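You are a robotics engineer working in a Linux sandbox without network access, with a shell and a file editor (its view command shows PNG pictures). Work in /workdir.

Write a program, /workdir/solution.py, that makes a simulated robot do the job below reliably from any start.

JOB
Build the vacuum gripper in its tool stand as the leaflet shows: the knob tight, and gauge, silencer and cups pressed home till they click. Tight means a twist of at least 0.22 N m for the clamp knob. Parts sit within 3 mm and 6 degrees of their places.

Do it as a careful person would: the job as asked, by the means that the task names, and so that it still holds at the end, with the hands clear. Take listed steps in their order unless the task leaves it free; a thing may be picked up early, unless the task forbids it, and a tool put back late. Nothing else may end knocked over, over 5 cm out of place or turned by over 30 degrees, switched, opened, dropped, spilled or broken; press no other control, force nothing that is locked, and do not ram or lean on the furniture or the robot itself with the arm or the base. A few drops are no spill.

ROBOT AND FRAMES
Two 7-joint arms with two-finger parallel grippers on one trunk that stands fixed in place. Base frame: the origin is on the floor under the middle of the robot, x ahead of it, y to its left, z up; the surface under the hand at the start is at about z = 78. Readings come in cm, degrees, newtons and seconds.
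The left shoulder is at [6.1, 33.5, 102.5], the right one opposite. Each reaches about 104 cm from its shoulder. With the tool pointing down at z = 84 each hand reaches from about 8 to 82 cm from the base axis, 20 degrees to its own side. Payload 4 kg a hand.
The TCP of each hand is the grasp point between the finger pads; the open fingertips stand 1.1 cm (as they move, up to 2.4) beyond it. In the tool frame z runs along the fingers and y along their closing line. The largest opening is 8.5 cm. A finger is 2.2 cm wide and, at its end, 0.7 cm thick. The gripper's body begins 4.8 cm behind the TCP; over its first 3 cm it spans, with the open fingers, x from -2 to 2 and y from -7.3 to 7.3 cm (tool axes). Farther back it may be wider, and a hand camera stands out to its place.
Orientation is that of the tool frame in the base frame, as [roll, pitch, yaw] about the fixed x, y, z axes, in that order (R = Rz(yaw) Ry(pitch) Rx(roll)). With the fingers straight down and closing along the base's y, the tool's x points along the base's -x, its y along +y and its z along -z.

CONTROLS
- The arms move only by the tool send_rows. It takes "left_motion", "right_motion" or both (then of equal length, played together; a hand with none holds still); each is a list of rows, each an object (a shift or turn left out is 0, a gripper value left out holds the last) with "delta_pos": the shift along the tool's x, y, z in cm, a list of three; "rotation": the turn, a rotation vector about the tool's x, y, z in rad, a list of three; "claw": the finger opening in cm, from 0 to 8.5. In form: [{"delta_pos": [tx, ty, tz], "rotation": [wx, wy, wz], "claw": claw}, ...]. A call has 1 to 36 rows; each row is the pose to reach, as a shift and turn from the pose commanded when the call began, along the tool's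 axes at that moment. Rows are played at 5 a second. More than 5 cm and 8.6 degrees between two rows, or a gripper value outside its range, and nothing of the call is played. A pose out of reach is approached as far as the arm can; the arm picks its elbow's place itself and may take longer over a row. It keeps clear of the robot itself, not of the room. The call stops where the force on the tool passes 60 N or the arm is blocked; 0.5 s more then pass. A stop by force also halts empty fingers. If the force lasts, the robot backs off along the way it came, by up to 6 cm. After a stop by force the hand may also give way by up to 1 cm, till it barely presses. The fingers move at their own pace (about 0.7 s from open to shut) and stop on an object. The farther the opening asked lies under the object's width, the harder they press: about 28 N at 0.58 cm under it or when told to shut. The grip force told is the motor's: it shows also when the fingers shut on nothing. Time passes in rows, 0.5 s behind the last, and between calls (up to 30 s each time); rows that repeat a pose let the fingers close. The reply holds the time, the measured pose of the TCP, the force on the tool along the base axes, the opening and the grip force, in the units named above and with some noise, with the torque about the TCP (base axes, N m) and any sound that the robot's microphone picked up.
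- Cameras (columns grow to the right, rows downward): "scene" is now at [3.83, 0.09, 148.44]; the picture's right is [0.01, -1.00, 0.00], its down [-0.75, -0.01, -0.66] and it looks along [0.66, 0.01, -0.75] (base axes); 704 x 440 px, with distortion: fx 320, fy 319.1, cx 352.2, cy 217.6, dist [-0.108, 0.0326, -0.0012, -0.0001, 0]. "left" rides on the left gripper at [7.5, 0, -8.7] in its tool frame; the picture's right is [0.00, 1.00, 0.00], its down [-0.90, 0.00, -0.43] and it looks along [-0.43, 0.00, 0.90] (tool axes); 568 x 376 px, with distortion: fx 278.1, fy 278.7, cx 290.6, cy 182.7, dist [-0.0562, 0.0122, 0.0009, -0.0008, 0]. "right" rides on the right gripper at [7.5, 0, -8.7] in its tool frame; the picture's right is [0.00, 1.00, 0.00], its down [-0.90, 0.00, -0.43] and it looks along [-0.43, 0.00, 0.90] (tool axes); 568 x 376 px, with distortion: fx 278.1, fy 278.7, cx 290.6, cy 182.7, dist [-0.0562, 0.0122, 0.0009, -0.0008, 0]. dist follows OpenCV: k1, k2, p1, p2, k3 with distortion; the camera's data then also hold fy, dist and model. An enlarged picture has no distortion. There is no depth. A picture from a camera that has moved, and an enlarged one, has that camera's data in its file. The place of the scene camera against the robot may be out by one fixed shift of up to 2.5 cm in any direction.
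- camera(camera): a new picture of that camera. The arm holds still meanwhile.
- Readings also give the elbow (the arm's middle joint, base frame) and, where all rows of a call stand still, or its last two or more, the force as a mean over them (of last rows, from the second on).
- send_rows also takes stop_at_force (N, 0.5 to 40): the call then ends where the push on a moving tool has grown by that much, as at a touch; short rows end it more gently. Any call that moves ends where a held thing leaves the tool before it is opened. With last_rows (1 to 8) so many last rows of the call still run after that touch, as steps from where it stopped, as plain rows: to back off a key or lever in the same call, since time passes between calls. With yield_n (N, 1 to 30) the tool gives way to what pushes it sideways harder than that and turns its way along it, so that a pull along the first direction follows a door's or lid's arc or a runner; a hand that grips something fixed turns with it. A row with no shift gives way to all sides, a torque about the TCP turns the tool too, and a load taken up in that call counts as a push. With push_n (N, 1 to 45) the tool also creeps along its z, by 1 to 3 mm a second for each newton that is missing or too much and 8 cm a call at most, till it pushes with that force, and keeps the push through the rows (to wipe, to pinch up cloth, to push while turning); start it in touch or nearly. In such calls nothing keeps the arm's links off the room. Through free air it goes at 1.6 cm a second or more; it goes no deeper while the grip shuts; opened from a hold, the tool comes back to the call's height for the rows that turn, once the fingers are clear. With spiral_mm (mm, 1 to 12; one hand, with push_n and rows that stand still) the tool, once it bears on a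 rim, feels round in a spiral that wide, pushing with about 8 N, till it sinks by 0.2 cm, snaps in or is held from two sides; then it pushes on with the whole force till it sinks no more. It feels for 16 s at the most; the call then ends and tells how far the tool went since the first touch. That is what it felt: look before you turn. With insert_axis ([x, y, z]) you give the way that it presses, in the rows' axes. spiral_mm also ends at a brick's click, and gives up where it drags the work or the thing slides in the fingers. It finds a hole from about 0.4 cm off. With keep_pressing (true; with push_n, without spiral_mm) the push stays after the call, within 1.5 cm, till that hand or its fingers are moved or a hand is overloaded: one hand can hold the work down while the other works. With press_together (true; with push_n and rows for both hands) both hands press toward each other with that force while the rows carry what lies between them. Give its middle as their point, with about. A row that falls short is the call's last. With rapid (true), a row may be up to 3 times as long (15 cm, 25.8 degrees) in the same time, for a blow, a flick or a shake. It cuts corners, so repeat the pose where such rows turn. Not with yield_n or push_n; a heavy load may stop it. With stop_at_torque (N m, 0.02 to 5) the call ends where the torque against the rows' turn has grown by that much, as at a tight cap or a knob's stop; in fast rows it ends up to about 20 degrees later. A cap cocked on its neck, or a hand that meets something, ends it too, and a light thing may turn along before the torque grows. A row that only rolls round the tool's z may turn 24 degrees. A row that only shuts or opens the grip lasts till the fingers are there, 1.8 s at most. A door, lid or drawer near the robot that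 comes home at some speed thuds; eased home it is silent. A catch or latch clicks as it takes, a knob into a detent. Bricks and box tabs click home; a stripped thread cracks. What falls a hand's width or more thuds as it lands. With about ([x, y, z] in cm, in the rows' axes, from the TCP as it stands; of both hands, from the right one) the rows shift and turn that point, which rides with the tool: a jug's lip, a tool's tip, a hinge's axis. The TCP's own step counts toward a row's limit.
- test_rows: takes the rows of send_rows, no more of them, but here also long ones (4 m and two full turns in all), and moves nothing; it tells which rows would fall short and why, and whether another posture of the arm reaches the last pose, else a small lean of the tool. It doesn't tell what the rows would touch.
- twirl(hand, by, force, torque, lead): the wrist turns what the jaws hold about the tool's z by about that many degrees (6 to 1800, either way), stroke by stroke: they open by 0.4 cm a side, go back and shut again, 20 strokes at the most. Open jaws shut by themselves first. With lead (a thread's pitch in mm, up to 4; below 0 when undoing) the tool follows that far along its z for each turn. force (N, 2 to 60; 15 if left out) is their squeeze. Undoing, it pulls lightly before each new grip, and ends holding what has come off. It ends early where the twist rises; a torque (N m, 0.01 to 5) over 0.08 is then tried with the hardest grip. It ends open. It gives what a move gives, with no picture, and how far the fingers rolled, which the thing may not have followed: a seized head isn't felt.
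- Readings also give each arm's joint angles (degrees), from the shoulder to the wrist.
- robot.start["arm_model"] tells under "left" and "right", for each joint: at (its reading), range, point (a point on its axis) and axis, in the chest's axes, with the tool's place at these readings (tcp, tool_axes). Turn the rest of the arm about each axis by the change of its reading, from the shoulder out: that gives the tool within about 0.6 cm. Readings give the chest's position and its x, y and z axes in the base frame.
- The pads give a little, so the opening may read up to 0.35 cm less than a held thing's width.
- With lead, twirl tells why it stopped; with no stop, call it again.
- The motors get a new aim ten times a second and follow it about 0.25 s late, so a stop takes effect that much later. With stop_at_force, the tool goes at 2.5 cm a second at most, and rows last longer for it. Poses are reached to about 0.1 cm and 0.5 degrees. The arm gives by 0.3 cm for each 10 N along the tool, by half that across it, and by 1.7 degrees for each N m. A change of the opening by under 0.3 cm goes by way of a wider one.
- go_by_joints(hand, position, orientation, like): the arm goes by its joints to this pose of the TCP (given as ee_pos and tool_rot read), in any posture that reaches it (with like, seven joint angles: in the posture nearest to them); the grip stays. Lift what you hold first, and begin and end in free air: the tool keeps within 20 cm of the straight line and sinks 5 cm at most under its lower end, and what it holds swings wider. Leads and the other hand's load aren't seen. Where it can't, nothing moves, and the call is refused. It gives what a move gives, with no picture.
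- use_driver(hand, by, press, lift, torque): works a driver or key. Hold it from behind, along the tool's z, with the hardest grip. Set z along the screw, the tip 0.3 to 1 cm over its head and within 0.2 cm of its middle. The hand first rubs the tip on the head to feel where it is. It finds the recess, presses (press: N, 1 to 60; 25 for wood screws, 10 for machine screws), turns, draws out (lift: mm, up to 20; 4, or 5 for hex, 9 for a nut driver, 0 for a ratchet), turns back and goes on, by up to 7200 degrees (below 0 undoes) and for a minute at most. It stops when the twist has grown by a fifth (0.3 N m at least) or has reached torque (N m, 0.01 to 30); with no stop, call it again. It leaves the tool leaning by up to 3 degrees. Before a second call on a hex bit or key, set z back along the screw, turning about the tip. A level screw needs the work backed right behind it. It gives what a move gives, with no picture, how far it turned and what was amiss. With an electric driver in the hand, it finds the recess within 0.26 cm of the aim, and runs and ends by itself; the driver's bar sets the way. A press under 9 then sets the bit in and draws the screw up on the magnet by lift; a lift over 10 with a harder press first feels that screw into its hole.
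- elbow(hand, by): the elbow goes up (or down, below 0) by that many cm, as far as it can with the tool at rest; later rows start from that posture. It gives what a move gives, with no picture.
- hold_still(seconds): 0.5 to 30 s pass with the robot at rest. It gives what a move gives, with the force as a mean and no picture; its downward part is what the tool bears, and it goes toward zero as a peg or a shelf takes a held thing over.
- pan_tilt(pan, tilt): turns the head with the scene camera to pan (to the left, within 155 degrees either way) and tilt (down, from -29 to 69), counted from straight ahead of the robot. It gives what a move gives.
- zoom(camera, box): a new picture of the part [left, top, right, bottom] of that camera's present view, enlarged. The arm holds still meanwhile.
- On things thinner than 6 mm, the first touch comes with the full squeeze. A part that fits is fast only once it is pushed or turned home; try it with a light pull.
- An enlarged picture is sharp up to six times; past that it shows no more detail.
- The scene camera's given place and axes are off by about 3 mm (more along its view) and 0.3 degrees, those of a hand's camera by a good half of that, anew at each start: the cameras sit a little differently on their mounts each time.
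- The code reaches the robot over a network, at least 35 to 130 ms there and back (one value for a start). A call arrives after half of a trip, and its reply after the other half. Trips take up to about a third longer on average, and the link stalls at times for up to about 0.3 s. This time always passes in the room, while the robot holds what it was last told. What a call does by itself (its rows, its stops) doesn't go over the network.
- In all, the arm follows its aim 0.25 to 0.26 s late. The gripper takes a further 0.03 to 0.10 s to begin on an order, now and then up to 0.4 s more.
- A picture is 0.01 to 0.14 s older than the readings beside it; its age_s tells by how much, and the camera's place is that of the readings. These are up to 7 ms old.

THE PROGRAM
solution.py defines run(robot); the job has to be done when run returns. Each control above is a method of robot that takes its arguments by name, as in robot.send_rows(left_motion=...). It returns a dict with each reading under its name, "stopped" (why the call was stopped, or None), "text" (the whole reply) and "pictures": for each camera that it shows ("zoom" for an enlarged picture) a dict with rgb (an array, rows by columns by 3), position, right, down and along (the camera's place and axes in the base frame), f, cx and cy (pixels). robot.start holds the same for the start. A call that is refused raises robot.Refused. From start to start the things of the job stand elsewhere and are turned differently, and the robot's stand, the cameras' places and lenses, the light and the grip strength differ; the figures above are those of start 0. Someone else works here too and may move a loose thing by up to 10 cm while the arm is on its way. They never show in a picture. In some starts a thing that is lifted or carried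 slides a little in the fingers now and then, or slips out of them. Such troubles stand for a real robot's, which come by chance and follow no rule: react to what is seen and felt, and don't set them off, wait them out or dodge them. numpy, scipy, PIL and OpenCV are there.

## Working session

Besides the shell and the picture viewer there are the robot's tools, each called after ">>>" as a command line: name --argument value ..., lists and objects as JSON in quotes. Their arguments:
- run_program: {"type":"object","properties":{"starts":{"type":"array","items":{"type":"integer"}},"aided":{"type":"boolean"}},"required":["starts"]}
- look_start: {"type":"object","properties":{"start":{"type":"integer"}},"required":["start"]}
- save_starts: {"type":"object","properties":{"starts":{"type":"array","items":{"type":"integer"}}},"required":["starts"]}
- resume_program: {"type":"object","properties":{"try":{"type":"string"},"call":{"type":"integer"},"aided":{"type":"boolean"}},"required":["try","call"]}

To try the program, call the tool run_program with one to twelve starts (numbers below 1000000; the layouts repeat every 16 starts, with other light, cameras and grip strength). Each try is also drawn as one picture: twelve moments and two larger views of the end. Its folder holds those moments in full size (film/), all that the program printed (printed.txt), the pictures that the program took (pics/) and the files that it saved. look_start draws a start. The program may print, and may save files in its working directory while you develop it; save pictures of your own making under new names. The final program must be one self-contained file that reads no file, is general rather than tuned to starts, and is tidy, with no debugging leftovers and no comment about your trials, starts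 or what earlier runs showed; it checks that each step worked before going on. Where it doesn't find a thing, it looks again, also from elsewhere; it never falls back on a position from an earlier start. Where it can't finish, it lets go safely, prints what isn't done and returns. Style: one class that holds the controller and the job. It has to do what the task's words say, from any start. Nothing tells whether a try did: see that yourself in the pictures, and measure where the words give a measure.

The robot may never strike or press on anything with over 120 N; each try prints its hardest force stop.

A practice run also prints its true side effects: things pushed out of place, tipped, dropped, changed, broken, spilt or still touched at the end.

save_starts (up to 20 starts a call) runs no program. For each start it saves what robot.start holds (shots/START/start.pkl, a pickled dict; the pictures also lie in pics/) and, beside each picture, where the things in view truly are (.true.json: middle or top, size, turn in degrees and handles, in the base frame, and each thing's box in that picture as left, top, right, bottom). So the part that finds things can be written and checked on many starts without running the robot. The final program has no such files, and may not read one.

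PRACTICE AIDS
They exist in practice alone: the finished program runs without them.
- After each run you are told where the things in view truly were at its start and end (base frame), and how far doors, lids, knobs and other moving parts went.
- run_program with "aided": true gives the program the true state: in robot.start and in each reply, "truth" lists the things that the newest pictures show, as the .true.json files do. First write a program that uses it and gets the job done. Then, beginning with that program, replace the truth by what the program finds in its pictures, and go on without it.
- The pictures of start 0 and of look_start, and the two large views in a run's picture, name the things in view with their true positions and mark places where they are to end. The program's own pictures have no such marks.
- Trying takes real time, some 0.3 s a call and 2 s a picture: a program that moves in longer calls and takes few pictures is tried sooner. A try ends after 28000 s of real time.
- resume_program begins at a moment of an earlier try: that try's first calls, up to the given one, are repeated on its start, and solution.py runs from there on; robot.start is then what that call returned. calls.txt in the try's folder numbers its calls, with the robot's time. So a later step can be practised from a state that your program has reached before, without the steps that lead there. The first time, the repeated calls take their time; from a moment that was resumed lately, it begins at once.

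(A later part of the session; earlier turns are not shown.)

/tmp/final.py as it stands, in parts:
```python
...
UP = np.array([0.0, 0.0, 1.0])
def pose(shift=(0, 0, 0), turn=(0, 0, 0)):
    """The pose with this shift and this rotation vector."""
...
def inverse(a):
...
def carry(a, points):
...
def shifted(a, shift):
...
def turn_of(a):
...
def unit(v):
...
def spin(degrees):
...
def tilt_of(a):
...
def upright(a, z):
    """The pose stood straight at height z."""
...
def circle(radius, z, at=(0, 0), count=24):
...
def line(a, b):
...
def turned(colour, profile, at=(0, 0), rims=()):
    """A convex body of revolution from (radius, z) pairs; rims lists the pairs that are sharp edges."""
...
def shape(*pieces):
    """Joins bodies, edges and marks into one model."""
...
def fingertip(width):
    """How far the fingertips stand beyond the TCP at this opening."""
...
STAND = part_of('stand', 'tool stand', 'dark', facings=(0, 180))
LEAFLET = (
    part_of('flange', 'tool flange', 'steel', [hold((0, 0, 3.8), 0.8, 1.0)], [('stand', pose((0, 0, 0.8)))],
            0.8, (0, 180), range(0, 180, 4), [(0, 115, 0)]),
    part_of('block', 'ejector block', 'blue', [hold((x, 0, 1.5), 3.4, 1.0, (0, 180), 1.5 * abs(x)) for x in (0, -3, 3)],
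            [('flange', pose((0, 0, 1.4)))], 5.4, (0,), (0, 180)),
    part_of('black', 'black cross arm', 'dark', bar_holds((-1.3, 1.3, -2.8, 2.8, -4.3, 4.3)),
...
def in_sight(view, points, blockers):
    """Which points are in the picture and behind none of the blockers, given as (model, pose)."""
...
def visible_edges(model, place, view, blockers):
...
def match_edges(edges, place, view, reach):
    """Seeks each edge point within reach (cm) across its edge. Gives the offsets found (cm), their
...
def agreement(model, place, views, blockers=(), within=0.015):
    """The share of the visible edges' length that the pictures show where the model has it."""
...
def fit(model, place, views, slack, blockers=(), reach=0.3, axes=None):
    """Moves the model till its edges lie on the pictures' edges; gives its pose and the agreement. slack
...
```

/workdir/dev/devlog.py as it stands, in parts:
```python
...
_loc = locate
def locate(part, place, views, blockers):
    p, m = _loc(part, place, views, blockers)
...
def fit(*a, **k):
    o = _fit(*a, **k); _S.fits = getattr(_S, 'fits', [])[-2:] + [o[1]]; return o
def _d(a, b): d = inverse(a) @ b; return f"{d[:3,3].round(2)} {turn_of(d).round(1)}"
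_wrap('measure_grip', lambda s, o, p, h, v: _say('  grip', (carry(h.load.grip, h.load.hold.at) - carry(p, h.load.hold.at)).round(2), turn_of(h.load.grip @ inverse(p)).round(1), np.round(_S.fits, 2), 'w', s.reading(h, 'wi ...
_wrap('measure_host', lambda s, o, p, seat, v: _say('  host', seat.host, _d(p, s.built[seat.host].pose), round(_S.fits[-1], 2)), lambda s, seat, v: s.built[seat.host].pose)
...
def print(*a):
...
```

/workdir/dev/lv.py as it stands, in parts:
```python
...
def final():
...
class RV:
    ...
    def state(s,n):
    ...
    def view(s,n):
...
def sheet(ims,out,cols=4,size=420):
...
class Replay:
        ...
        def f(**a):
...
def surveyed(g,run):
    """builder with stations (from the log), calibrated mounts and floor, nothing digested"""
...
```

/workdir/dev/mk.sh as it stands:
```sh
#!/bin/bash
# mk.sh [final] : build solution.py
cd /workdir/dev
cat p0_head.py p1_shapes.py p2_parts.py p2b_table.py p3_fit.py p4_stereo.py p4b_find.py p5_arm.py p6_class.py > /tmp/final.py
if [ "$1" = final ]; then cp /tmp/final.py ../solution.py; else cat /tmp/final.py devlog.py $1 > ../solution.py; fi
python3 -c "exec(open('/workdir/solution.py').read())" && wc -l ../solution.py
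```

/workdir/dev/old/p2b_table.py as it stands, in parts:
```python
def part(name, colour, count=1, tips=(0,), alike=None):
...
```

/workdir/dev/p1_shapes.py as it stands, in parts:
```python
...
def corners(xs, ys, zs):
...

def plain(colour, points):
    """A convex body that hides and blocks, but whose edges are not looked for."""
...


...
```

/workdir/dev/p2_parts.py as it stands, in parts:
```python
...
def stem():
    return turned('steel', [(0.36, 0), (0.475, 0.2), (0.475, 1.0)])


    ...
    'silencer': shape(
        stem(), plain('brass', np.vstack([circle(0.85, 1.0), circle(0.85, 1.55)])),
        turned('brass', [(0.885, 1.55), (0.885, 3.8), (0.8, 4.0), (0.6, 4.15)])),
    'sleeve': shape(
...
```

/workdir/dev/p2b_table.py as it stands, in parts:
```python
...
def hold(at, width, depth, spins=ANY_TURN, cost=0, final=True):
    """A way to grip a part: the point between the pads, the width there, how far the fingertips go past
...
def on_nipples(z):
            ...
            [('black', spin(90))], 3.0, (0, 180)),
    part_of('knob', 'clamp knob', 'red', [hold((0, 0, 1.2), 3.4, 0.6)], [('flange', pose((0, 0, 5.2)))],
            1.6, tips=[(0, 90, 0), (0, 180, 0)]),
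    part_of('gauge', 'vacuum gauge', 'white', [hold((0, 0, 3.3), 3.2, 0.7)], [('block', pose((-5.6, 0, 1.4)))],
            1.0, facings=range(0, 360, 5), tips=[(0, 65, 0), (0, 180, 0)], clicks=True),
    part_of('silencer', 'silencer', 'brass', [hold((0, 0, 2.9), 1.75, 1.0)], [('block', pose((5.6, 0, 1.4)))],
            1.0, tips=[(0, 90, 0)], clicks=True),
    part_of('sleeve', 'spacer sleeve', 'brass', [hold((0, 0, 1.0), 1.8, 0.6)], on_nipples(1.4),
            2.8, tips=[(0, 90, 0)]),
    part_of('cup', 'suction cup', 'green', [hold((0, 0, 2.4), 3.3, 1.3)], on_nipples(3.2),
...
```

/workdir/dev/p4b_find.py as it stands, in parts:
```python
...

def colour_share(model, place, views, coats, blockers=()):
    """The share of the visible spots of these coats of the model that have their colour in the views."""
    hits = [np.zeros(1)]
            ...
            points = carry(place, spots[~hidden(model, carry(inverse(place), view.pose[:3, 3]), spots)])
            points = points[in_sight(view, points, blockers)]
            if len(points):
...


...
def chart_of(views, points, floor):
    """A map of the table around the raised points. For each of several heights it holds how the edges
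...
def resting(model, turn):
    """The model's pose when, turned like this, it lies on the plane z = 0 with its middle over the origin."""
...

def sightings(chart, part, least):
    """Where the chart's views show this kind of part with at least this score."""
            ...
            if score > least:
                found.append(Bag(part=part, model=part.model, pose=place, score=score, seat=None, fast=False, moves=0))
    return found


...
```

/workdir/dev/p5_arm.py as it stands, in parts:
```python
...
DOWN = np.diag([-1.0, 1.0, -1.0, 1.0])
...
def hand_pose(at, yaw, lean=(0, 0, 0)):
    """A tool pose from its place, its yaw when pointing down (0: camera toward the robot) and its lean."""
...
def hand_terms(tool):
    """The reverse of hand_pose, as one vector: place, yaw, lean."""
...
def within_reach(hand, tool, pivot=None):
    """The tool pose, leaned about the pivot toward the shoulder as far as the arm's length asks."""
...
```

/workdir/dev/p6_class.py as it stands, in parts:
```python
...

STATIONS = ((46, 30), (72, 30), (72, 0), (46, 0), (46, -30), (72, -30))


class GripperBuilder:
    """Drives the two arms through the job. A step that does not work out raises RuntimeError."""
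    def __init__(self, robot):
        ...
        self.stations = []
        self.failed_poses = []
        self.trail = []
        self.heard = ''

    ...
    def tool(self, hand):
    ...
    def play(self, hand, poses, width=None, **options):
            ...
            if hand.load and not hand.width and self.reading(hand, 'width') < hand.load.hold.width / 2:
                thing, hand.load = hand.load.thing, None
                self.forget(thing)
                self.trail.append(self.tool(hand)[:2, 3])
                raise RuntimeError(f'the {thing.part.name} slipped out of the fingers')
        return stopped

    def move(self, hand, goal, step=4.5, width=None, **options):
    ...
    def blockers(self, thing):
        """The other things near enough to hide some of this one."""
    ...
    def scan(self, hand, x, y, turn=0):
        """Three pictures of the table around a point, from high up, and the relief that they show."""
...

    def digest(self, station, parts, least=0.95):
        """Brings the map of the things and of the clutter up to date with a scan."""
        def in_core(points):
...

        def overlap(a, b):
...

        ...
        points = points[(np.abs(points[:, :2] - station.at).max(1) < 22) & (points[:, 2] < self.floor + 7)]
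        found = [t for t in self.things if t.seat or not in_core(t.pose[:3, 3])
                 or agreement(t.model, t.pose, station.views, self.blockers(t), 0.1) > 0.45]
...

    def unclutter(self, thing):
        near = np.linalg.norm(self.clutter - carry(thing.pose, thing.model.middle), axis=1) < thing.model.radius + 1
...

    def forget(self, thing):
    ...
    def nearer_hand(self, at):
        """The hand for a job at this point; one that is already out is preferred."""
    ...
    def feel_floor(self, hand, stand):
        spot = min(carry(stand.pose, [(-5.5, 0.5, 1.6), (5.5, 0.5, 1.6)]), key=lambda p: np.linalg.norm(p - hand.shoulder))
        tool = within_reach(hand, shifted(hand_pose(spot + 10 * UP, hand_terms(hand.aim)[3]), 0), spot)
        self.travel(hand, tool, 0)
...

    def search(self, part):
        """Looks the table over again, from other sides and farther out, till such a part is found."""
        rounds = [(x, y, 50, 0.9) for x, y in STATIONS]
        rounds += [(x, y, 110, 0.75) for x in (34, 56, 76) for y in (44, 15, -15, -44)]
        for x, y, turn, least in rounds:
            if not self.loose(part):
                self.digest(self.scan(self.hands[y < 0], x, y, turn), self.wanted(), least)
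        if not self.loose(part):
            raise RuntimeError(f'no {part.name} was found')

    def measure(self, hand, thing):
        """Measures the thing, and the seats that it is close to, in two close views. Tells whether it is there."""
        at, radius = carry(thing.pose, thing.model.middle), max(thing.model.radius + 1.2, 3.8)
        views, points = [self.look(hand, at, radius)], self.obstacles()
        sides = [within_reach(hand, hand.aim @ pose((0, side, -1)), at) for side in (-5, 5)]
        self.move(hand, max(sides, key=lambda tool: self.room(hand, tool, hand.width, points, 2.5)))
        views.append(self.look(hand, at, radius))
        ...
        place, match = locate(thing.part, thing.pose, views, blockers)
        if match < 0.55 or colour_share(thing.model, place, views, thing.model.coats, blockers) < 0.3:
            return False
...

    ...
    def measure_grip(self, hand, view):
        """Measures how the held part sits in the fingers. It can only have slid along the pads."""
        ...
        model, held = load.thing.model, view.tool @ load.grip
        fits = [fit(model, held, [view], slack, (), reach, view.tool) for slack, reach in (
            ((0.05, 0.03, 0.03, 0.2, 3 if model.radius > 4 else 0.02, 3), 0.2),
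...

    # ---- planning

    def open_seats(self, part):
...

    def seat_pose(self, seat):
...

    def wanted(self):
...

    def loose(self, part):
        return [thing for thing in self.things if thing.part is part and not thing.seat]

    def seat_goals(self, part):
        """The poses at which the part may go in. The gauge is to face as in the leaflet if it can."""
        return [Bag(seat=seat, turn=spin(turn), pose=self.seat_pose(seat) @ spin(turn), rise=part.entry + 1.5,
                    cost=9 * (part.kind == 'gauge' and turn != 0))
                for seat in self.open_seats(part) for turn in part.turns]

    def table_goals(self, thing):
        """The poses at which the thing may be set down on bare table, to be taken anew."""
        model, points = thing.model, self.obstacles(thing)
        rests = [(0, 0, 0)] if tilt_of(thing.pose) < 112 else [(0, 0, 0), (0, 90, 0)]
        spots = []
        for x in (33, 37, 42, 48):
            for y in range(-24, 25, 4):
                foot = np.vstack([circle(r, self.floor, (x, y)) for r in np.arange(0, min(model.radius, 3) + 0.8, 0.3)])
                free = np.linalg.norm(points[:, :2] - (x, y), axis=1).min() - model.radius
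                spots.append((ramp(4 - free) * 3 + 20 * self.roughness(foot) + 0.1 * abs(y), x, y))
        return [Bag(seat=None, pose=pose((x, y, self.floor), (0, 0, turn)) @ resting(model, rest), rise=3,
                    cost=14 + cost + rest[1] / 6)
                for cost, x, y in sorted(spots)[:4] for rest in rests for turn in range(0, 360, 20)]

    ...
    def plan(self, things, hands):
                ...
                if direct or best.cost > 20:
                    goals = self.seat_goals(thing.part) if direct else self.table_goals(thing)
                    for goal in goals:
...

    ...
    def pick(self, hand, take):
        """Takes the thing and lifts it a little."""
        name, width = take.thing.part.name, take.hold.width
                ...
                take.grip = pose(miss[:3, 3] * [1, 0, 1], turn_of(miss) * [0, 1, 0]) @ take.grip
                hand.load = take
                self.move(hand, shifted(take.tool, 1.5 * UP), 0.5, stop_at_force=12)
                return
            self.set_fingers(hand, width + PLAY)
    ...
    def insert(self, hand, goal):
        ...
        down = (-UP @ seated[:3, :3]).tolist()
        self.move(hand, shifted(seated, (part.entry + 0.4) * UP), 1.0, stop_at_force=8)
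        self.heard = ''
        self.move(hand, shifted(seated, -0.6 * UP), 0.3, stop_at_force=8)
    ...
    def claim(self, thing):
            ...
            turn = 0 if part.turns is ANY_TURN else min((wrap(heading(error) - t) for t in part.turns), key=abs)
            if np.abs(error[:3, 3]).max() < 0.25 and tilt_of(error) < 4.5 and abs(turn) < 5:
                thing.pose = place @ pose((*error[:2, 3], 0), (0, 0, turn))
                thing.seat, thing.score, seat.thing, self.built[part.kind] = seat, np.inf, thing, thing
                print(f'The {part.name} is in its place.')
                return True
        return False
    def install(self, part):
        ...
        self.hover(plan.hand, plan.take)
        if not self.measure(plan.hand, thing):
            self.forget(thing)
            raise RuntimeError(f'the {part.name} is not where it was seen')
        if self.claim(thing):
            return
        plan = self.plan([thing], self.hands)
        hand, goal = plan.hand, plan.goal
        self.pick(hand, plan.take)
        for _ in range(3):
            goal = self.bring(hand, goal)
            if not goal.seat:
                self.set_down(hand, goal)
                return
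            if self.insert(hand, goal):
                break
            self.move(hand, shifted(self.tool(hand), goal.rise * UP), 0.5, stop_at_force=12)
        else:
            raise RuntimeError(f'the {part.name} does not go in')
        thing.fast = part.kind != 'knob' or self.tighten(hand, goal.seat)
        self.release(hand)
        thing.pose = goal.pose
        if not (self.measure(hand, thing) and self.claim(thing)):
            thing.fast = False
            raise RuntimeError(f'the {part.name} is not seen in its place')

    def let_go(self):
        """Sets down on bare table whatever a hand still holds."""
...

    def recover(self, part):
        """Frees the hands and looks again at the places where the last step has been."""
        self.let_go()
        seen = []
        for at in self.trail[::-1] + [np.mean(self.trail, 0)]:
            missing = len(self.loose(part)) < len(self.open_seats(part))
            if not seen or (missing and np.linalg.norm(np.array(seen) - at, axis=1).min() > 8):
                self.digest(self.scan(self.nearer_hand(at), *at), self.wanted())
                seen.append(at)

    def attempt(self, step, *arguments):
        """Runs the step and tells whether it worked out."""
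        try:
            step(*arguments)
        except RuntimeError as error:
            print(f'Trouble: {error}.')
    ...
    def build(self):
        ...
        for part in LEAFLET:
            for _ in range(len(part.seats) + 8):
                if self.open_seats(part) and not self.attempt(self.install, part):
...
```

```bash
cd /workdir/dev; cat > t13.py <<'EOF'
from lv import *
g=final(); globals().update({k:v for k,v in g.items() if not k.startswith('__')})
S=[p for p in LEAFLET if p.kind=='silencer'][0]
ims=[]
def grip0():
    way=S.holds[0]; own=pose(way.at)@DOWN@pose((0,0,way.depth-fingertip(way.width))); return inverse(own)
for run,n in (('018_start110',236),('018_start110',262),('018_start110',292),('018_start97',249),('018_start105',537),('018_start105',517)):
    r=RV(g,run); v=r.view(n); held=v.tool@grip0()
    fits=[fit(S.model,held,[v],slack,(),reach,v.tool) for slack,reach in (((0.05,0.03,0.03,0.2,0.02,3),0.2),((0.5,0.03,0.8,0.2,0.02,3),0.7),((0.5,0.03,0.8,0.2,15,3),0.7))]
    print(run,n,[round(f[1],2) for f in fits],[ (inverse(v.tool)@f[0])[:3,3].round(2) for f in fits])
    v.rgb=(255*(v.rgb/255.)**0.6).astype(np.uint8)
    ims.append(overlay(g,S.model,fits[0][0],v,size=500))
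sheet(ims,'/tmp/a.png',3,500)
EOF
python3 t13.py
```

```text
018_start110 236 [np.float64(0.42), np.float64(0.47), np.float64(0.44)] [array([-0.  , -0.  ,  4.32]), array([0.47, 0.01, 3.83]), array([ 0.64, -0.01,  3.61])]
018_start110 262 [np.float64(0.58), np.float64(0.32), np.float64(0.51)] [array([-0.01,  0.  ,  4.32]), array([0.22, 0.  , 4.04]), array([ 0.46, -0.01,  3.84])]
018_start110 292 [np.float64(0.49), np.float64(0.45), np.float64(0.43)] [array([-0.02, -0.  ,  4.32]), array([ 0.67, -0.  ,  3.58]), array([ 1.25, -0.01,  2.87])]
018_start97 249 [np.float64(0.65), np.float64(0.49), np.float64(0.58)] [array([-0.01,  0.01,  4.32]), array([0.5 , 0.01, 3.77]), array([0.59, 0.02, 3.81])]
018_start105 537 [np.float64(0.65), np.float64(0.52), np.float64(0.39)] [array([-0.  , -0.01,  4.33]), array([0.35, 0.01, 3.95]), array([ 0.7 , -0.01,  3.39])]
018_start105 517 [np.float64(0.3), np.float64(0.35), np.float64(0.42)] [array([-0.01, -0.  ,  4.32]), array([0.05, 0.  , 4.3 ]), array([ 0.14, -0.  ,  4.5 ])]
```

View /tmp/a.png

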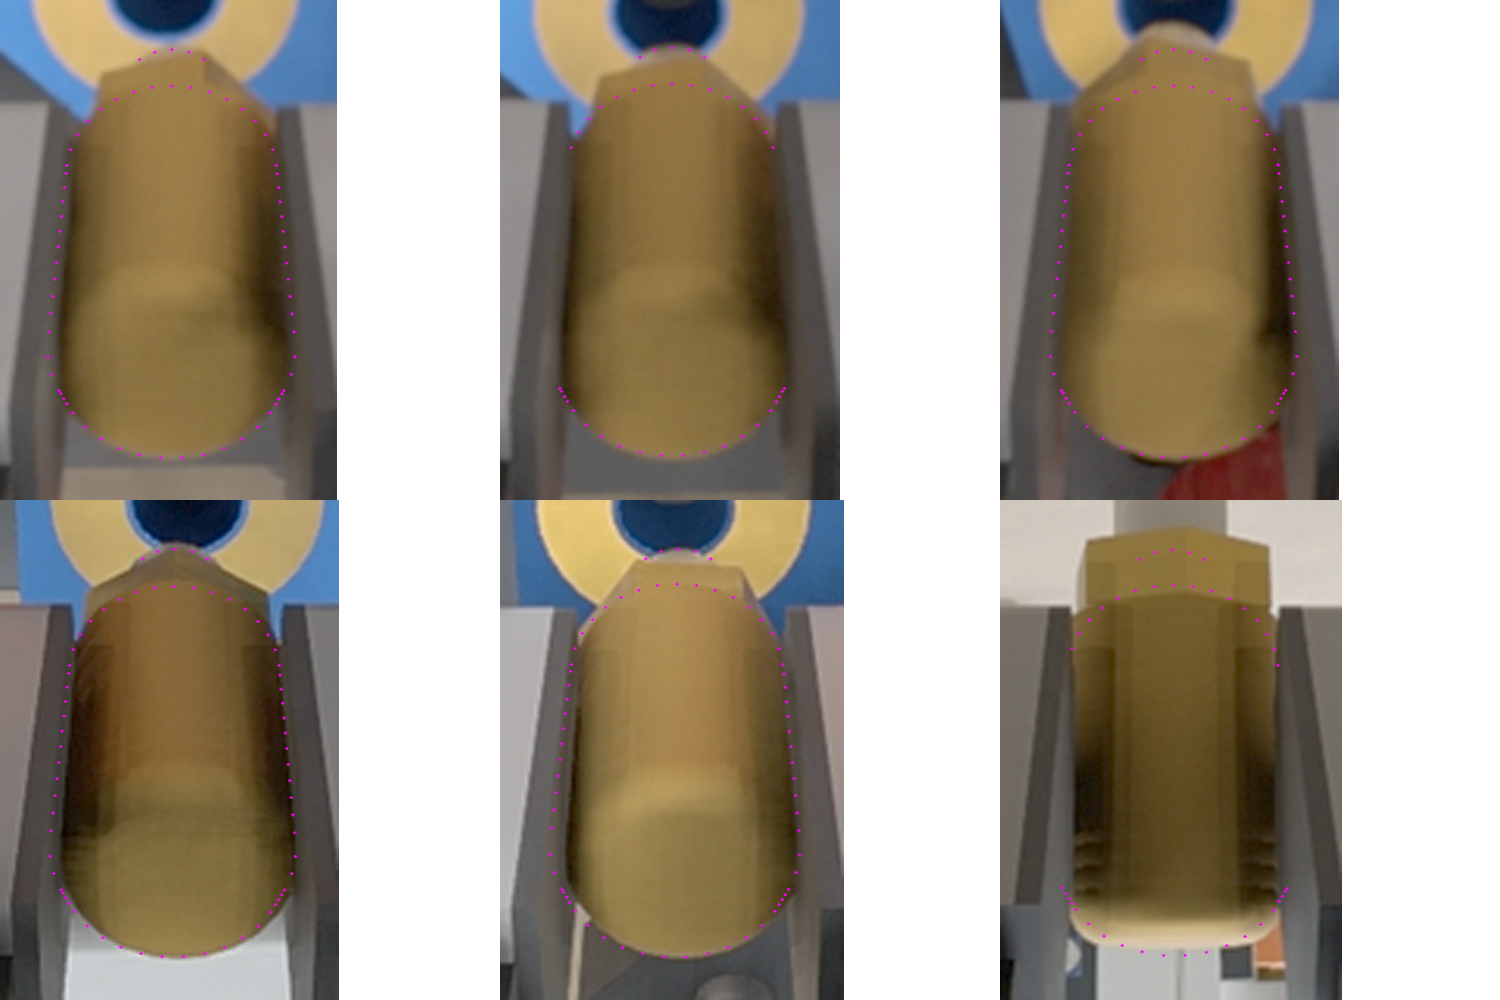

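```bash
cd /workdir/dev; cat > t15.py <<'EOF'
from lv import *
g=final(); globals().update({k:v for k,v in g.items() if not k.startswith('__')})
def nut(colour,radius,zs):
    rims=[circle(radius,z,count=6) for z in zs]
    edges=[line(r[i-1],r[i]) for r in rims for i in range(6)]+[line(a,b) for a,b in zip(*rims)]
    return Bag(colour=colour,corners=np.vstack(rims),edges=np.vstack(edges))
def model(P):
    r,h,f,hr,z0,z1,sr,st,sz=P
    return shape(turned('steel',[(st,0),(sr,sz),(sr,z0)]),nut('brass',hr,(z0,z1)),turned('brass',[(r,z1),(r,h-f),(r-0.293*f,h-0.293*f),(r-f,h)]))
sets=[]
r=RV(g,'018_start105')
lie=pose((68.72,-3.3,79.46))@pose(turn=(0,0,-90))@pose(turn=(0,91.5,0))
for ns in ((241,243),(506,508),(384,386)): sets.append([[r.view(n) for n in ns],lie])
sets.append([[r.view(n) for n in (542,544)],pose((69.86,15.37,81.65))])
sets.append([[r.view(n) for n in (527,529)],pose((37.28,0.08,78.05))])
r=RV(g,'018_start110')
sets.append([[r.view(n) for n in (224,226)],pose((55.69,-8.17,78.35))])
sets.append([[r.view(n) for n in (267,269)],pose((63,14.84,81.65))])
r=RV(g,'018_start97')
sets.append([[r.view(n) for n in (239,241)],pose((67.14,-5.75,78))])
sets.append([[r.view(n) for n in (254,256)],pose((56.34,-7.93,81.6))])
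P=np.array([0.85,4.2,0.35,0.95,1.0,1.6,0.475,0.36,0.2])
def refit(P,facing=False):
    m=model(P); tot=[]
    for s in sets:
        if facing:
            p=fit(m,s[1],s[0],(1,1,.5,8,8,0.1),(),0.3)[0]
            s[1]=max((p@spin(a) for a in range(0,60,4)),key=lambda q:agreement(m,q,s[0],(),0.03))
        p,a=fit(m,s[1],s[0],(1,1,.5,4,4,8),(),0.1)
        if facing: s[1]=p; print(p[:3,3].round(2),round(tilt_of(p),1),round(a,2))
        ms=[match_edges(visible_edges(m,p,v,()),p,v,0.06) for v in s[0]]
        tot.append(sum((k.length*np.minimum(k.merit*3,1)*np.exp(-(k.offset/0.025)**2)).sum() for k in ms)/sum(k.length.sum() for k in ms))
    return np.mean(tot)
best=refit(P,True); print(best)
for step in (0.04,0.02):
    for i in range(len(P)):
        for d in (step,-step):
            while True:
                Q=P.copy(); Q[i]+=d*(0.5 if i in(0,6) else 1); s=refit(Q)
                if s>best+0.001: best,P=s,Q
                else: break
    print(P.round(3),best); best=refit(P,True)
ims=[overlay(g,model(P),s[1],s[0][0],size=330) for s in sets]; sheet(ims,'/tmp/a.png',5,330)
EOF
time python3 t15.py
```

```text
[68.71 -3.33 79.47] 88.9 0.62
[68.72 -3.33 79.53] 89.6 0.71
[68.72 -3.34 79.49] 88.8 0.63
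[69.99 15.42 81.85] 2.0 0.69
[ 3.717e+01 -2.000e-02  7.815e+01] 2.5 0.57
[55.86 -8.14 78.44] 2.5 0.62
[63.21 14.89 81.88] 3.1 0.6
[67.35 -5.73 78.04] 2.7 0.61
[56.33 -7.78 81.71] 2.1 0.59
0.4762301847410342
[0.87  4.2   0.35  0.87  1.    1.56  0.475 0.28  0.24 ] 0.6268523703968658
[68.69 -3.29 79.54] 92.9 0.94
[68.72 -3.33 79.67] 92.2 0.85
[68.7  -3.3  79.56] 93.1 0.92
[69.91 15.38 81.74] 0.9 0.91
[3.727e+01 4.000e-02 7.812e+01] 0.7 0.88
[55.76 -8.1  78.33] 1.5 0.91
[63.06 14.88 81.81] 1.2 0.82
[67.24 -5.74 77.96] 1.3 0.87
[56.32 -7.84 81.61] 1.6 0.74
[0.87  4.2   0.35  0.87  1.    1.54  0.475 0.28  0.24 ] 0.6861714288599725
[68.68 -3.29 79.55] 93.8 0.93
[68.72 -3.35 79.69] 93.0 0.84
[68.7  -3.29 79.56] 93.4 0.92
[69.9  15.38 81.74] 0.9 0.91
[3.728e+01 5.000e-02 7.812e+01] 0.7 0.89
[55.76 -8.11 78.33] 1.4 0.92
[63.06 14.88 81.81] 1.2 0.83
[67.23 -5.73 77.97] 1.1 0.87
[56.31 -7.83 81.61] 1.9 0.78
real	0m33.345s
user	0m33.125s
sys	0m0.305s
```

View /tmp/a.png

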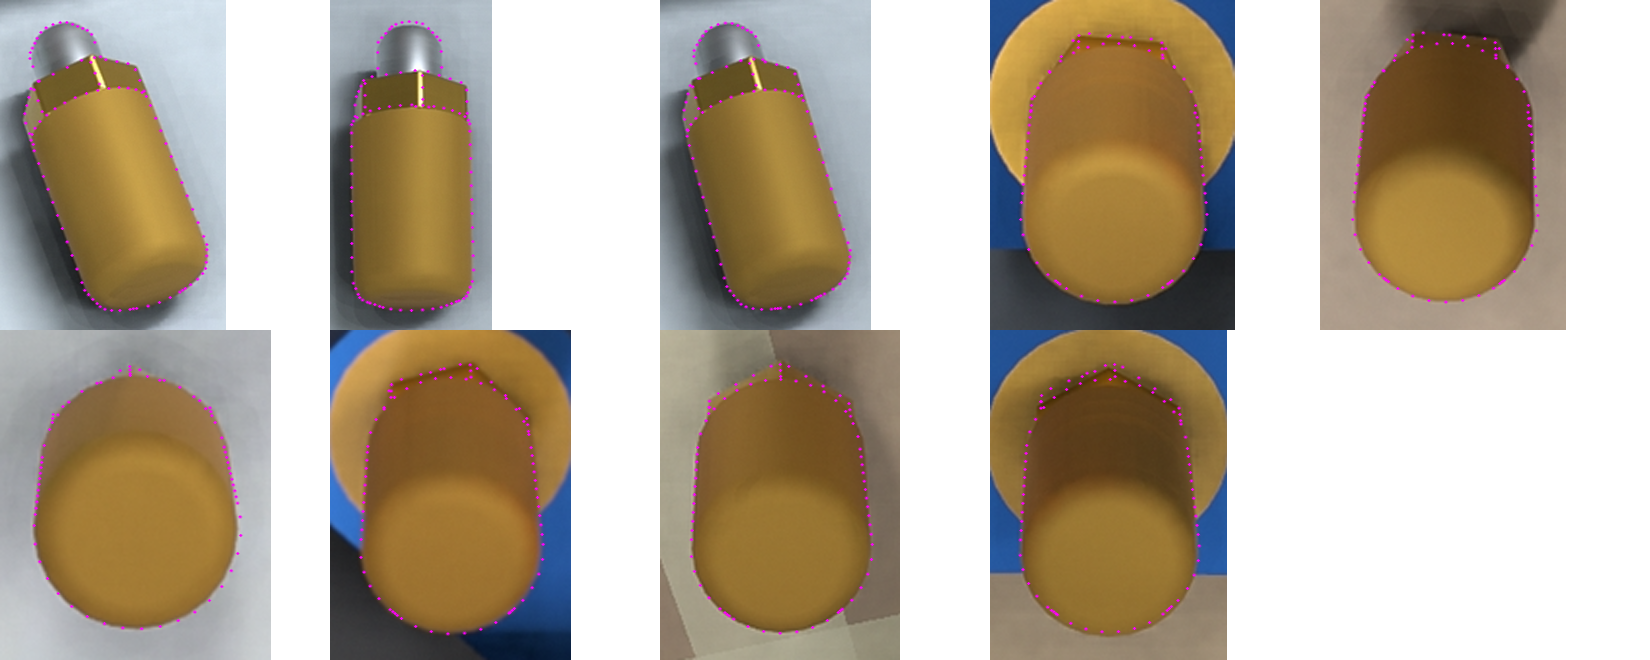

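```bash
cd /workdir/dev; mkdir -p old/ctx3; cp p*.py devlog.py old/ctx3/; python3 - <<'EOF'
def sub(f,a,b):
    s=open(f).read(); assert s.count(a)==1,(f,a,s.count(a)); open(f,'w').write(s.replace(a,b))
sub('p1_shapes.py','''def plain(colour, points):''','''def nut(colour, radius, zs):
    rims = [circle(radius, z, count=6) for z in zs]
    edges = [line(rim[i - 1], rim[i]) for rim in rims for i in range(6)] + [line(a, b) for a, b in zip(*rims)]
    return Bag(colour=colour, corners=np.vstack(rims), edges=np.vstack(edges))


def plain(colour, points):''')
sub('p2_parts.py',"[(0.36, 0), (0.475, 0.2), (0.475, 1.0)]","[(0.3, 0), (0.475, 0.24), (0.475, 1.0)]")
sub('p2_parts.py','''        stem(), plain('brass', np.vstack([circle(0.85, 1.0), circle(0.85, 1.55)])),
        turned('brass', [(0.885, 1.55), (0.885, 3.8), (0.8, 4.0), (0.6, 4.15)])),''','''        stem(), nut('brass', 0.87, (1.0, 1.55)),
        turned('brass', [(0.86, 1.55), (0.86, 3.86), (0.76, 4.1), (0.52, 4.2)])),''')
sub('p2b_table.py',"1.0, tips=[(0, 90, 0)], clicks=True),","1.0, facings=range(0, 60, 5), tips=[(0, 90, 0)], clicks=True),")
sub('p2b_table.py',"[hold((0, 0, 2.9), 1.75, 1.0)]","[hold((0, 0, 2.9), 1.72, 1.0)]")
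sub('p2b_table.py',"""'red', [hold((0, 0, 1.2), 3.4, 0.6)], [('flange', pose((0, 0, 5.2)))],
            1.6,""","""'red', [hold((0, 0, 1.2), 3.4, 0.6), hold((0, 0, 1.5), 3.4, 0.3, cost=6)],
            [('flange', pose((0, 0, 5.2)))], 1.6,""")
sub('p2b_table.py',"""'brass', [hold((0, 0, 1.0), 1.8, 0.6)], on_nipples(1.4),
            2.8,""","""'brass', [hold((0, 0, 1.0), 1.8, 0.6), hold((0, 0, 1.4), 1.8, 0.2, cost=6)],
            on_nipples(1.4), 2.8,""")
sub('p4b_find.py','''def colour_share(model, place, views, coats, blockers=()):
    """The share of the visible spots of these coats of the model that have their colour in the views."""''','''def colour_share(model, place, views, coats, blockers=(), behind=0):
    """The share of the visible spots of these coats of the model that have their colour in the views.
    Blockers count up to so far behind the spots."""''')
sub('p4b_find.py',"points = points[in_sight(view, points, blockers)]","points = points[in_sight(view, points + behind * unit(points - view.pose[:3, 3]), blockers)]")
sub('p4b_find.py','''def sightings(chart, part, least):''','''def thing_of(part, place, score):
    """A part on the map. fast: it was felt to go home; moves: how often it was set down again."""
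    return Bag(part=part, model=part.model, pose=place, score=score, seat=None, fast=False, moves=0)


def sightings(chart, part, least):''')
sub('p4b_find.py',"found.append(Bag(part=part, model=part.model, pose=place, score=score, seat=None, fast=False, moves=0))","found.append(thing_of(part, place, score))")
s=open('p4b_find.py').read(); s=s[:s.index('def locate(')]+'''def around(model, place):
    """Poses near this one; those of a lying part also end for end."""
    middle, steps = pose(carry(place, model.middle)), (0, -0.4, 0.4, -0.8, 0.8)
    yaws = (0, -12, 12, -24, 24, 180, 168, 192) if tilt_of(place) > 20 else (0, -5, 5) if model.radius > 5 else (0,)
    return [shifted(middle @ spin(yaw) @ inverse(middle) @ place, shift)
            for yaw in yaws for shift in corners(steps, steps, steps[:3])]


def locate(part, place, views, blockers):
    """Measures a part's pose in close views, from a rough one; gives the pose and the agreement."""
    def refined(start):
        fits = [fit(model, start, views, free, blockers, 0.4)]
        if tilt_of(start) < 20:
            fits.append(fit(model, upright(start, start[2, 3]), views, level, blockers, 0.5))
            fits.append(fit(model, fits[1][0], views, free, blockers, 0.25))
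        found, match = max(fits, key=lambda f: f[1] + 0.05 * (tilt_of(f[0]) < 0.3))
        if part.facings:
            slack = level if tilt_of(found) < 0.3 else free
            return fit(model, max((found @ spin(a) for a in part.facings), key=facing), views, slack, blockers, 0.15)
        return found, match

    def facing(candidate):
        return (agreement(model, candidate, views, blockers, 0.06 if model.marks else 0.03)
                + colour_share(model, candidate, views, model.marks, blockers))

    model, level, free = part.model, (1, 1, 0.5, 0.01, 0.01, 8), (1, 1, 0.5, 8, 8, 8)
    first = refined(place)
    if first[1] > 0.75:
        return first
    starts = sorted(around(model, place), key=lambda start: -agreement(model, start, views, blockers, 0.13))
    other = max((refined(start) for start in starts[:6]), key=lambda f: f[1])
    return other if other[1] > first[1] + 0.1 else first
'''
open('p4b_find.py','w').write(s)
EOF
./mk.sh; cat > t13.py <<'EOF'
from lv import *
import time
g=final(); globals().update({k:v for k,v in g.items() if not k.startswith('__')})
P={p.kind:p for p in LEAFLET}
def show(r,kind,ns,place):
    vs=[r.view(n) for n in ns]; t=time.time()
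    p,m=locate(P[kind],place,vs,[]); print(kind,ns,carry(p,P[kind].model.middle).round(2),p[:3,2].round(2),round(m,2),round(colour_share(P[kind].model,p,vs,P[kind].model.coats),2),round(time.time()-t,1))
r=RV(g,'018_start105')
for h in (-90,-110,-70,90):
    for ns in ((241,243),(384,386)): show(r,'silencer',ns,pose((68,-5.5,78.9),(0,0,h))@pose(turn=(0,88,0))@pose((0,0,-2.1)))
show(r,'silencer',(341,343),pose((56.8,22.9,78.2)))
show(r,'silencer',(471,473),pose((60.4,-6.6,78.2)))
show(r,'silencer',(542,544),pose((69.8,15.4,81.6)))
r=RV(g,'018_start110')
show(r,'silencer',(267,269),pose((62.95,14.84,81.57))); show(r,'silencer',(297,299),pose((62.95,14.84,81.57)))
show(r,'silencer',(310,312),pose((41.3,-8.5,78.2))); show(r,'silencer',(657,659),pose((64.8,-22.5,78.1)))
r=RV(g,'018_start97')
show(r,'sleeve',(319,321),pose((68.1,-5.9,79.5),(90,0,0))@pose((0,0,-0.9)))
EOF
python3 t13.py
```

```text
1521 ../solution.py
silencer (241, 243) [68.71 -5.39 79.44] [ 0.01 -1.   -0.05] 0.9 0.9 8.5
silencer (384, 386) [68.72 -5.41 79.46] [ 0.01 -1.   -0.04] 0.92 0.9 8.8
silencer (241, 243) [68.7  -5.39 79.44] [ 0.01 -1.   -0.05] 0.9 0.9 8.3
silencer (384, 386) [68.72 -5.41 79.46] [ 0.01 -1.   -0.04] 0.89 0.89 7.5
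silencer (241, 243) [68.71 -5.39 79.44] [ 0.01 -1.   -0.05] 0.9 0.9 6.5
silencer (384, 386) [68.72 -5.41 79.46] [ 0.01 -1.   -0.04] 0.89 0.89 7.7
silencer (241, 243) [68.71 -5.39 79.44] [ 0.01 -1.   -0.05] 0.9 0.9 6.2
silencer (384, 386) [68.72 -5.41 79.46] [ 0.01 -1.   -0.04] 0.92 0.9 6.4
silencer (341, 343) [55.44 22.21 78.21] [0.09 0.09 0.99] 0.75 0.96 2.5
silencer (471, 473) [60.9  -7.58 78.58] [ 0.07 -0.04  1.  ] 0.78 0.53 3.1
silencer (542, 544) [69.9  15.38 83.93] [-0. -0.  1.] 0.84 0.92 0.3
silencer (267, 269) [63.03 14.87 83.94] [-0.02 -0.01  1.  ] 0.8 0.9 0.3
silencer (297, 299) [63.12 14.82 83.95] [-0.02 -0.02  1.  ] 0.78 0.9 0.3
silencer (310, 312) [42.25 -9.33 80.59] [0. 0. 1.] 0.19 0.36 2.5
silencer (657, 659) [ 64.96 -23.98  78.51] [-0.03  0.16  0.99] 0.74 0.6 2.6
sleeve (319, 321) [68.05 -5.72 79.25] [ 0.01 -1.   -0.02] 0.15 0.0 4.6
```

```bash
cd /workdir/dev; cat > ed.py <<'EOF'
def sub(f,a,b):
    s=open(f).read(); assert s.count(a)==1,(f,a[:80],s.count(a)); open(f,'w').write(s.replace(a,b))
def cut(f,a,b,new):
    """replace from marker a up to (not including) marker b"""
    s=open(f).read(); assert s.count(a)==1,(f,a,s.count(a)); i=s.index(a); j=s.index(b,i+1) if b else len(s); open(f,'w').write(s[:i]+new+s[j:])
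EOF
python3 - <<'EOF'
from ed import *
sub('p4b_find.py','''    other = max((refined(start) for start in starts[:6]), key=lambda f: f[1])
    return other if other[1] > first[1] + 0.1 else first
''','''    others = [(found, match) for found, match in map(refined, starts[:6]) if match > first[1] + 0.1
              and np.linalg.norm(carry(found, model.middle) - carry(place, model.middle)) < 1.5]
    return max(others + [first], key=lambda f: f[1])
''')
F='p6_class.py'
sub(F,'''STATIONS = ((46, 30), (72, 30), (72, 0), (46, 0), (46, -30), (72, -30))
''','''# Where the table is looked over; for a further search also with what turn of the hand and least score.
STATIONS = ((46, 30), (72, 30), (72, 0), (46, 0), (46, -30), (72, -30))
LOOKOUTS = ([(x, y, 50, 0.9) for x, y in STATIONS]
            + [(x, y, 110, 0.75) for y in (44, 15, -15, -44) for x in (34, 56, 76)])
''')
sub(F,'''        self.failed_poses = []
''','''        self.lookouts = []
        self.mirages = []
        self.failed_poses = []
''')
cut(F,"        found = [t for t in self.things if t.seat or not in_core","    def unclutter",'''        known = [t for t in self.things if t.seat or t.fast or not in_core(t.pose[:3, 3])
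                 or agreement(t.model, t.pose, station.views, self.blockers(t), 0.1) > 0.45]
        chart = len(points) and chart_of(station.views, points, self.floor + rise)
        fresh = [thing for part in parts if chart for thing in sightings(chart, part, least)]
        for thing in fresh:
            thing.score -= self.doubt(thing)
        self.things = []
        for thing in sorted(known + fresh, key=lambda t: -t.score - 9 * t.fast):
            if any(thing is t for t in fresh):
                alike = [(t.model, t.pose) for t in self.things if t.part.colour == thing.part.colour and t.part.seats]
                if thing.score < least or colour_share(thing.model, thing.pose, station.views,
                                                       thing.model.coats, alike, 5) < 0.2:
                    continue
            if thing.seat or not any(overlap(thing, t) or overlap(t, thing) for t in self.things):
                self.things.append(thing)
                self.unclutter(thing)

    def doubt(self, thing):
        """Grows with each close look that has shown no such part at this place."""
        middle = carry(thing.pose, thing.model.middle)
        return 0.25 * sum(part is thing.part and np.linalg.norm(at - middle) < 2 for part, at in self.mirages)

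''')
sub(F,'''    def digest(self, station, parts, least=0.95):
        """Brings the map of the things and of the clutter up to date with a scan."""''','''    def digest(self, station, parts, least=0.95, rise=0):
        """Brings the map up to date with a scan, seeking these parts at about so high above the table."""''')
cut(F,"    def search(self, part):","    def measure(self",'''    def search(self, part):
        """Goes on looking the table over, from other sides and farther out, till such a part is found."""
        while not self.loose(part):
            if not self.lookouts:
                raise RuntimeError(f'no {part.name} was found')
            x, y, turn, least = self.lookouts.pop(0)
            self.seek(part, self.scan(self.hands[y < 0], x, y, turn), least)

    def seek(self, part, station, least=0.95):
        """Takes in a scan. A part that is still missing is also sought on top of the stand and the work."""
        self.digest(station, self.wanted(), least)
        for rise in (1.4, 4.4, 5.8):
            if self.missing(part) and np.abs(station.at - self.built['stand'].pose[:2, 3]).max() < 20:
                self.digest(station, [part], least + 0.15, rise)

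''')
sub(F,"if match < 0.55 or colour_share(thing.model, place, views, thing.model.coats, blockers) < 0.3:","if match < 0.55 or colour_share(thing.model, place, views, thing.model.coats, blockers) < 0.12:")
cut(F,"        fits = [fit(model, held, [view], slack","    # ---- planning",'''        pitch = 3 if model.radius > 4 else 0.02
        place, match = fit(model, held, [view], (0.05, 0.03, 0.03, 0.2, pitch, 3), (), 0.2, view.tool)
        if match < 0.85:
            slid = [fit(model, held, [view], (0.3, 0.03, 0.8, 0.2, tip, 3), (), 0.7, view.tool) for tip in (pitch, 15)]
            if max(match, slid[0][1], slid[1][1]) < 0.6:
                starts = [view.tool @ pose((x, 0, z), (0, tip, 0)) @ load.grip
                          for x in np.arange(-1.2, 1.3, 0.3) for z in np.arange(-0.3, 1.6, 0.3) for tip in range(-30, 31, 5)]
                starts.sort(key=lambda start: -agreement(model, start, [view], (), 0.1))
                slid += [fit(model, start, [view], (0.3, 0.03, 0.3, 0.2, 5, 3), (), 0.3, view.tool) for start in starts[:4]]
            place, match = max([(place, match)] + [(p, m - 0.08 * min(i + 1, 3)) for i, (p, m) in enumerate(slid)],
                               key=lambda f: f[1])
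        if match < 0.3:
            raise RuntimeError(f'the {load.thing.part.name} does not sit in the fingers as it should')
        load.thing.pose, load.grip = place, inverse(view.tool) @ place

''')
cut(F,"    def loose(self, part):","    def table_goals",'''    def loose(self, part):
        """The surest sightings of such parts, no more than are needed."""
        return [thing for thing in self.things if thing.part is part and not thing.seat][:len(self.open_seats(part))]

    def missing(self, part):
        return len(self.loose(part)) < len(self.open_seats(part))

    def seat_goals(self, thing):
        """The poses at which the thing may go in, or the one at which it has begun to. The gauge is to
        face as in the leaflet if it can."""
        part, goals = thing.part, []
        for seat in self.open_seats(part):
            for turn in part.turns:
                place = self.seat_pose(seat) @ spin(turn)
                error = inverse(place) @ thing.pose
                begun = np.hypot(*error[:2, 3]) < 0.4 and error[2, 3] < part.entry and np.linalg.norm(turn_of(error)) < 9
                goals.append(Bag(seat=seat, turn=spin(turn), pose=place, rise=part.entry + 1.5, begun=begun,
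                                 cost=9 * (part.kind == 'gauge' and turn != 0)))
        return [goal for goal in goals if goal.begun] or goals

''')
sub(F,"resting(model, rest), rise=3,","resting(model, rest), rise=3, begun=False,")
sub(F,"self.seat_goals(thing.part) if direct","self.seat_goals(thing) if direct")
sub(F,'''        """Takes the thing and lifts it a little."""''','''        """Closes the fingers on the thing."""''')
sub(F,'''                hand.load = take
                self.move(hand, shifted(take.tool, 1.5 * UP), 0.5, stop_at_force=12)
                return''','''                hand.load, take.thing.fast = take, False
                return''')
sub(F,'''        load = hand.load
        for _ in range(3):
            self.trail.append''','''        load = hand.load
        self.move(hand, shifted(hand.aim, 1.5 * UP), 0.5, stop_at_force=12)
        for _ in range(3):
            self.trail.append''')
sub(F,'''        self.move(hand, shifted(seated, (part.entry + 0.4) * UP), 1.0, stop_at_force=8)
''','''        if height() > part.entry + 0.6:
            self.move(hand, shifted(seated, (part.entry + 0.4) * UP), 1.0, stop_at_force=8)
''')
sub(F,"if np.abs(error[:3, 3]).max() < 0.25 and tilt_of(error) < 4.5 and abs(turn) < 5:","low = abs(error[2, 3]) < (0.5 if thing.fast else 0.25)\n            if low and np.hypot(*error[:2, 3]) < 0.3 and tilt_of(error) < 5 and abs(turn) < 5:")
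sub(F,'''                print(f'The {part.name} is in its place.')
''','''                self.lookouts = list(LOOKOUTS)
                print(f'The {part.name} is in its place.')
''')
sub(F,"        self.lookouts = []\n","        self.lookouts = list(LOOKOUTS)\n")
cut(F,"        if not self.measure(plan.hand, thing):\n","    def let_go",'''        if not self.measure(plan.hand, thing):
            self.mirages.append((part, carry(thing.pose, thing.model.middle)))
            self.forget(thing)
            raise RuntimeError(f'the {part.name} is not where it was seen')
        if self.claim(thing):
            return
        plan = self.plan([thing], self.hands)
        hand, goal = plan.hand, plan.goal
        self.pick(hand, plan.take)
        for again in range(3):
            if again or not goal.begun:
                goal = self.bring(hand, goal)
            if not goal.seat:
                self.set_down(hand, goal)
                return
            if self.insert(hand, goal):
                break
        else:
            raise RuntimeError(f'the {part.name} does not go in')
        thing.fast = part.kind != 'knob' or self.tighten(hand, goal.seat)
        self.release(hand)
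        thing.pose = goal.pose
        if not (self.measure(hand, thing) and self.claim(thing)):
            raise RuntimeError(f'the {part.name} is not seen in its place')

''')
cut(F,"    def recover(self, part):","    def attempt",'''    def recover(self, part):
        """Frees the hands and looks again at the places where the last step has been. A part that is not
        seen there may have fallen into the seat under it."""
        self.let_go()
        seen, last = [], self.trail[-1]
        for at in self.trail[::-1] + [np.mean(self.trail, 0)]:
            if not seen or (self.missing(part) and np.linalg.norm(np.array(seen) - at, axis=1).min() > 8):
                self.seek(part, self.scan(self.nearer_hand(at), *at))
                seen.append(at)
        for seat in self.open_seats(part):
            guess = thing_of(part, self.seat_pose(seat), 1.0)
            if self.missing(part) and np.linalg.norm(guess.pose[:2, 3] - last) < 4 and self.doubt(guess) < 0.3:
                self.things.append(guess)

''')
sub(F,"for _ in range(len(part.seats) + 8):","for _ in range(2 * len(part.seats) + 10):")
sub(F,"        self.trail = []\n","        self.trail = [np.array(STATIONS[0])]\n")
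sub(F,"within_reach(hand, shifted(hand_pose(spot + 10 * UP, hand_terms(hand.aim)[3]), 0), spot)","within_reach(hand, hand_pose(spot + 10 * UP, hand_terms(hand.aim)[3]), spot)")
sub('devlog.py',"_S.fits = getattr(_S, 'fits', [])[-2:] + [o[1]]","_S.fits = getattr(_S, 'fits', [])[-8:] + [o[1]]")
sub('devlog.py',"lambda s, h, v: h.load.grip)","lambda s, h, v: (setattr(_S, 'fits', []), h.load.grip)[1])")
EOF
./mk.sh; cat t11.py
```

```text
1568 ../solution.py
import os; os.environ['OMP_NUM_THREADS']='1'
from util import *
import time
g={}; exec(compile(open('/tmp/final.py').read(),'final','exec'),g); globals().update(g)
np.set_printoptions(suppress=True,precision=1)
def one(n):
    st=pickle.load(open(f'/workdir/shots/{n}/start.pkl','rb'))
    b=GripperBuilder(Bag(start=st)); b.roughness=lambda p:0
    P={p.kind:p for p in (STAND,)+LEAFLET}
    for t in truth_of(n):
        p=P[t['kind']]; r=resting(p.model,(0,t['tilt'],0))
        q=pose((*t['centre'][:2],max(t['foot_top_z'][0],78)),(0,0,t['yaw']))@r
        b.things.append(Bag(part=p,model=p.model,pose=q,score=1.5,seat=None,fast=False,moves=0))
    b.built['stand']=b.things[0]; b.things[0].seat=True
    for h in b.hands: h.parked=True
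    out=[]; t0=time.time(); worst=0
    for p in LEAFLET:
        while b.open_seats(p):
            t=time.time()
            try: o=b.plan(b.loose(p),b.hands)
            except RuntimeError as e: out.append('FAIL '+p.kind); return n,out
            worst=max(worst,time.time()-t)
            for h in b.hands: h.parked=h is not o.hand
            th=o.take.thing; lean=lambda T: round(angle(T[:3,2],-UP))
            out.append(f"{p.kind[:3]}{o.hand.name[0].upper()}{o.cost:.0f}/{lean(o.take.tool)}"+('' if o.goal.seat else '*'))
            th.pose=o.goal.pose
            if o.goal.seat: th.fast=True; th.pose=b.seat_pose(o.goal.seat); th.seat=o.goal.seat; o.goal.seat.thing=th; b.built[p.kind]=th
            else: th.moves+=1
    return n,out+[f'{time.time()-t0:.0f}s {worst:.1f}']
if __name__=='__main__':
    from multiprocessing import Pool
    with Pool(2) as p:
        for n,o in p.imap(one,range(16)): print(n,*o,flush=True)
```

```bash
cd /workdir/dev; cat > t13.py <<'EOF'
from lv import *
import time
g=final(); globals().update({k:v for k,v in g.items() if not k.startswith('__')})
P={p.kind:p for p in LEAFLET}; S=P['silencer']
def toolat(r,n,h):
    st=r.state(n); return pose(st[h+'_ee_pos'],Rotation.from_euler('xyz',st[h+'_tool_rot'],degrees=True).as_rotvec(degrees=True))
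for run,ns,place,n in (('018_start110',(224,226),pose((55.69,-8.17,78.3)),236),('018_start110',(252,254),pose((33,0,78)),262),('018_start97',(239,241),pose((67.14,-5.75,78)),249),('018_start105',(527,529),pose((37.28,0.08,78.1)),537)):
    r=RV(g,run); p,m=locate(S,place,[r.view(i) for i in ns],[]); v=r.view(n)
    k=next(i for i in range(ns[1],n) if r.log[i-1][0]=='send_rows' and r.log[i-1][1].get(v.hand+'_motion')[0].get('claw')==0)
    grip=inverse(toolat(r,k,v.hand))@p; grip[1,3]=0
    hand=Bag(load=Bag(thing=thing_of(S,p,1),grip=grip)); b=GripperBuilder.__new__(GripperBuilder); t=time.time()
    b.measure_grip(hand,v); print(run,n,p[:3,3].round(2),round(m,2),grip[:3,3].round(2),hand.load.grip[:3,3].round(2),round(agreement(S.model,hand.load.thing.pose,[v]),2),round(time.time()-t,1))
for run in ('018_start105','018_start97'):
    b=surveyed(g,run); T=[t for t in truth_of(int(run.split('start')[1])) if t['kind']=='stand'][0]
    st=thing_of(STAND,pose((*T['centre'][:2],b.floor),(0,0,T['yaw'])),np.inf); st.seat=True; b.things=[st]; b.built['stand']=st
    for s in b.stations: b.digest(s,LEAFLET)
    print('; '.join(f"{t.part.kind} {carry(t.pose, t.model.middle)[:2].round(0)} t{tilt_of(t.pose):.0f} {t.score:.2f}" for t in b.things if not t.seat))
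EOF
python3 t13.py; sed -i 's/Bag(part=p,model=p.model,pose=q,score=1.5,seat=None,fast=False,moves=0)/thing_of(p,q,1.5)/' t11.py
```

```text
Traceback (most recent call last):
  File "/workdir/dev/t13.py", line 9, in <module>
    k=next(i for i in range(ns[1],n) if r.log[i-1][0]=='send_rows' and r.log[i-1][1].get(v.hand+'_motion')[0].get('claw')==0)
  File "/workdir/dev/t13.py", line 9, in <genexpr>
    k=next(i for i in range(ns[1],n) if r.log[i-1][0]=='send_rows' and r.log[i-1][1].get(v.hand+'_motion')[0].get('claw')==0)
                                                                       ~~~~~~~~~~~~~~~~~~~~~~~~~~~~~~~~~~~^^^
TypeError: 'NoneType' object is not subscriptable
```

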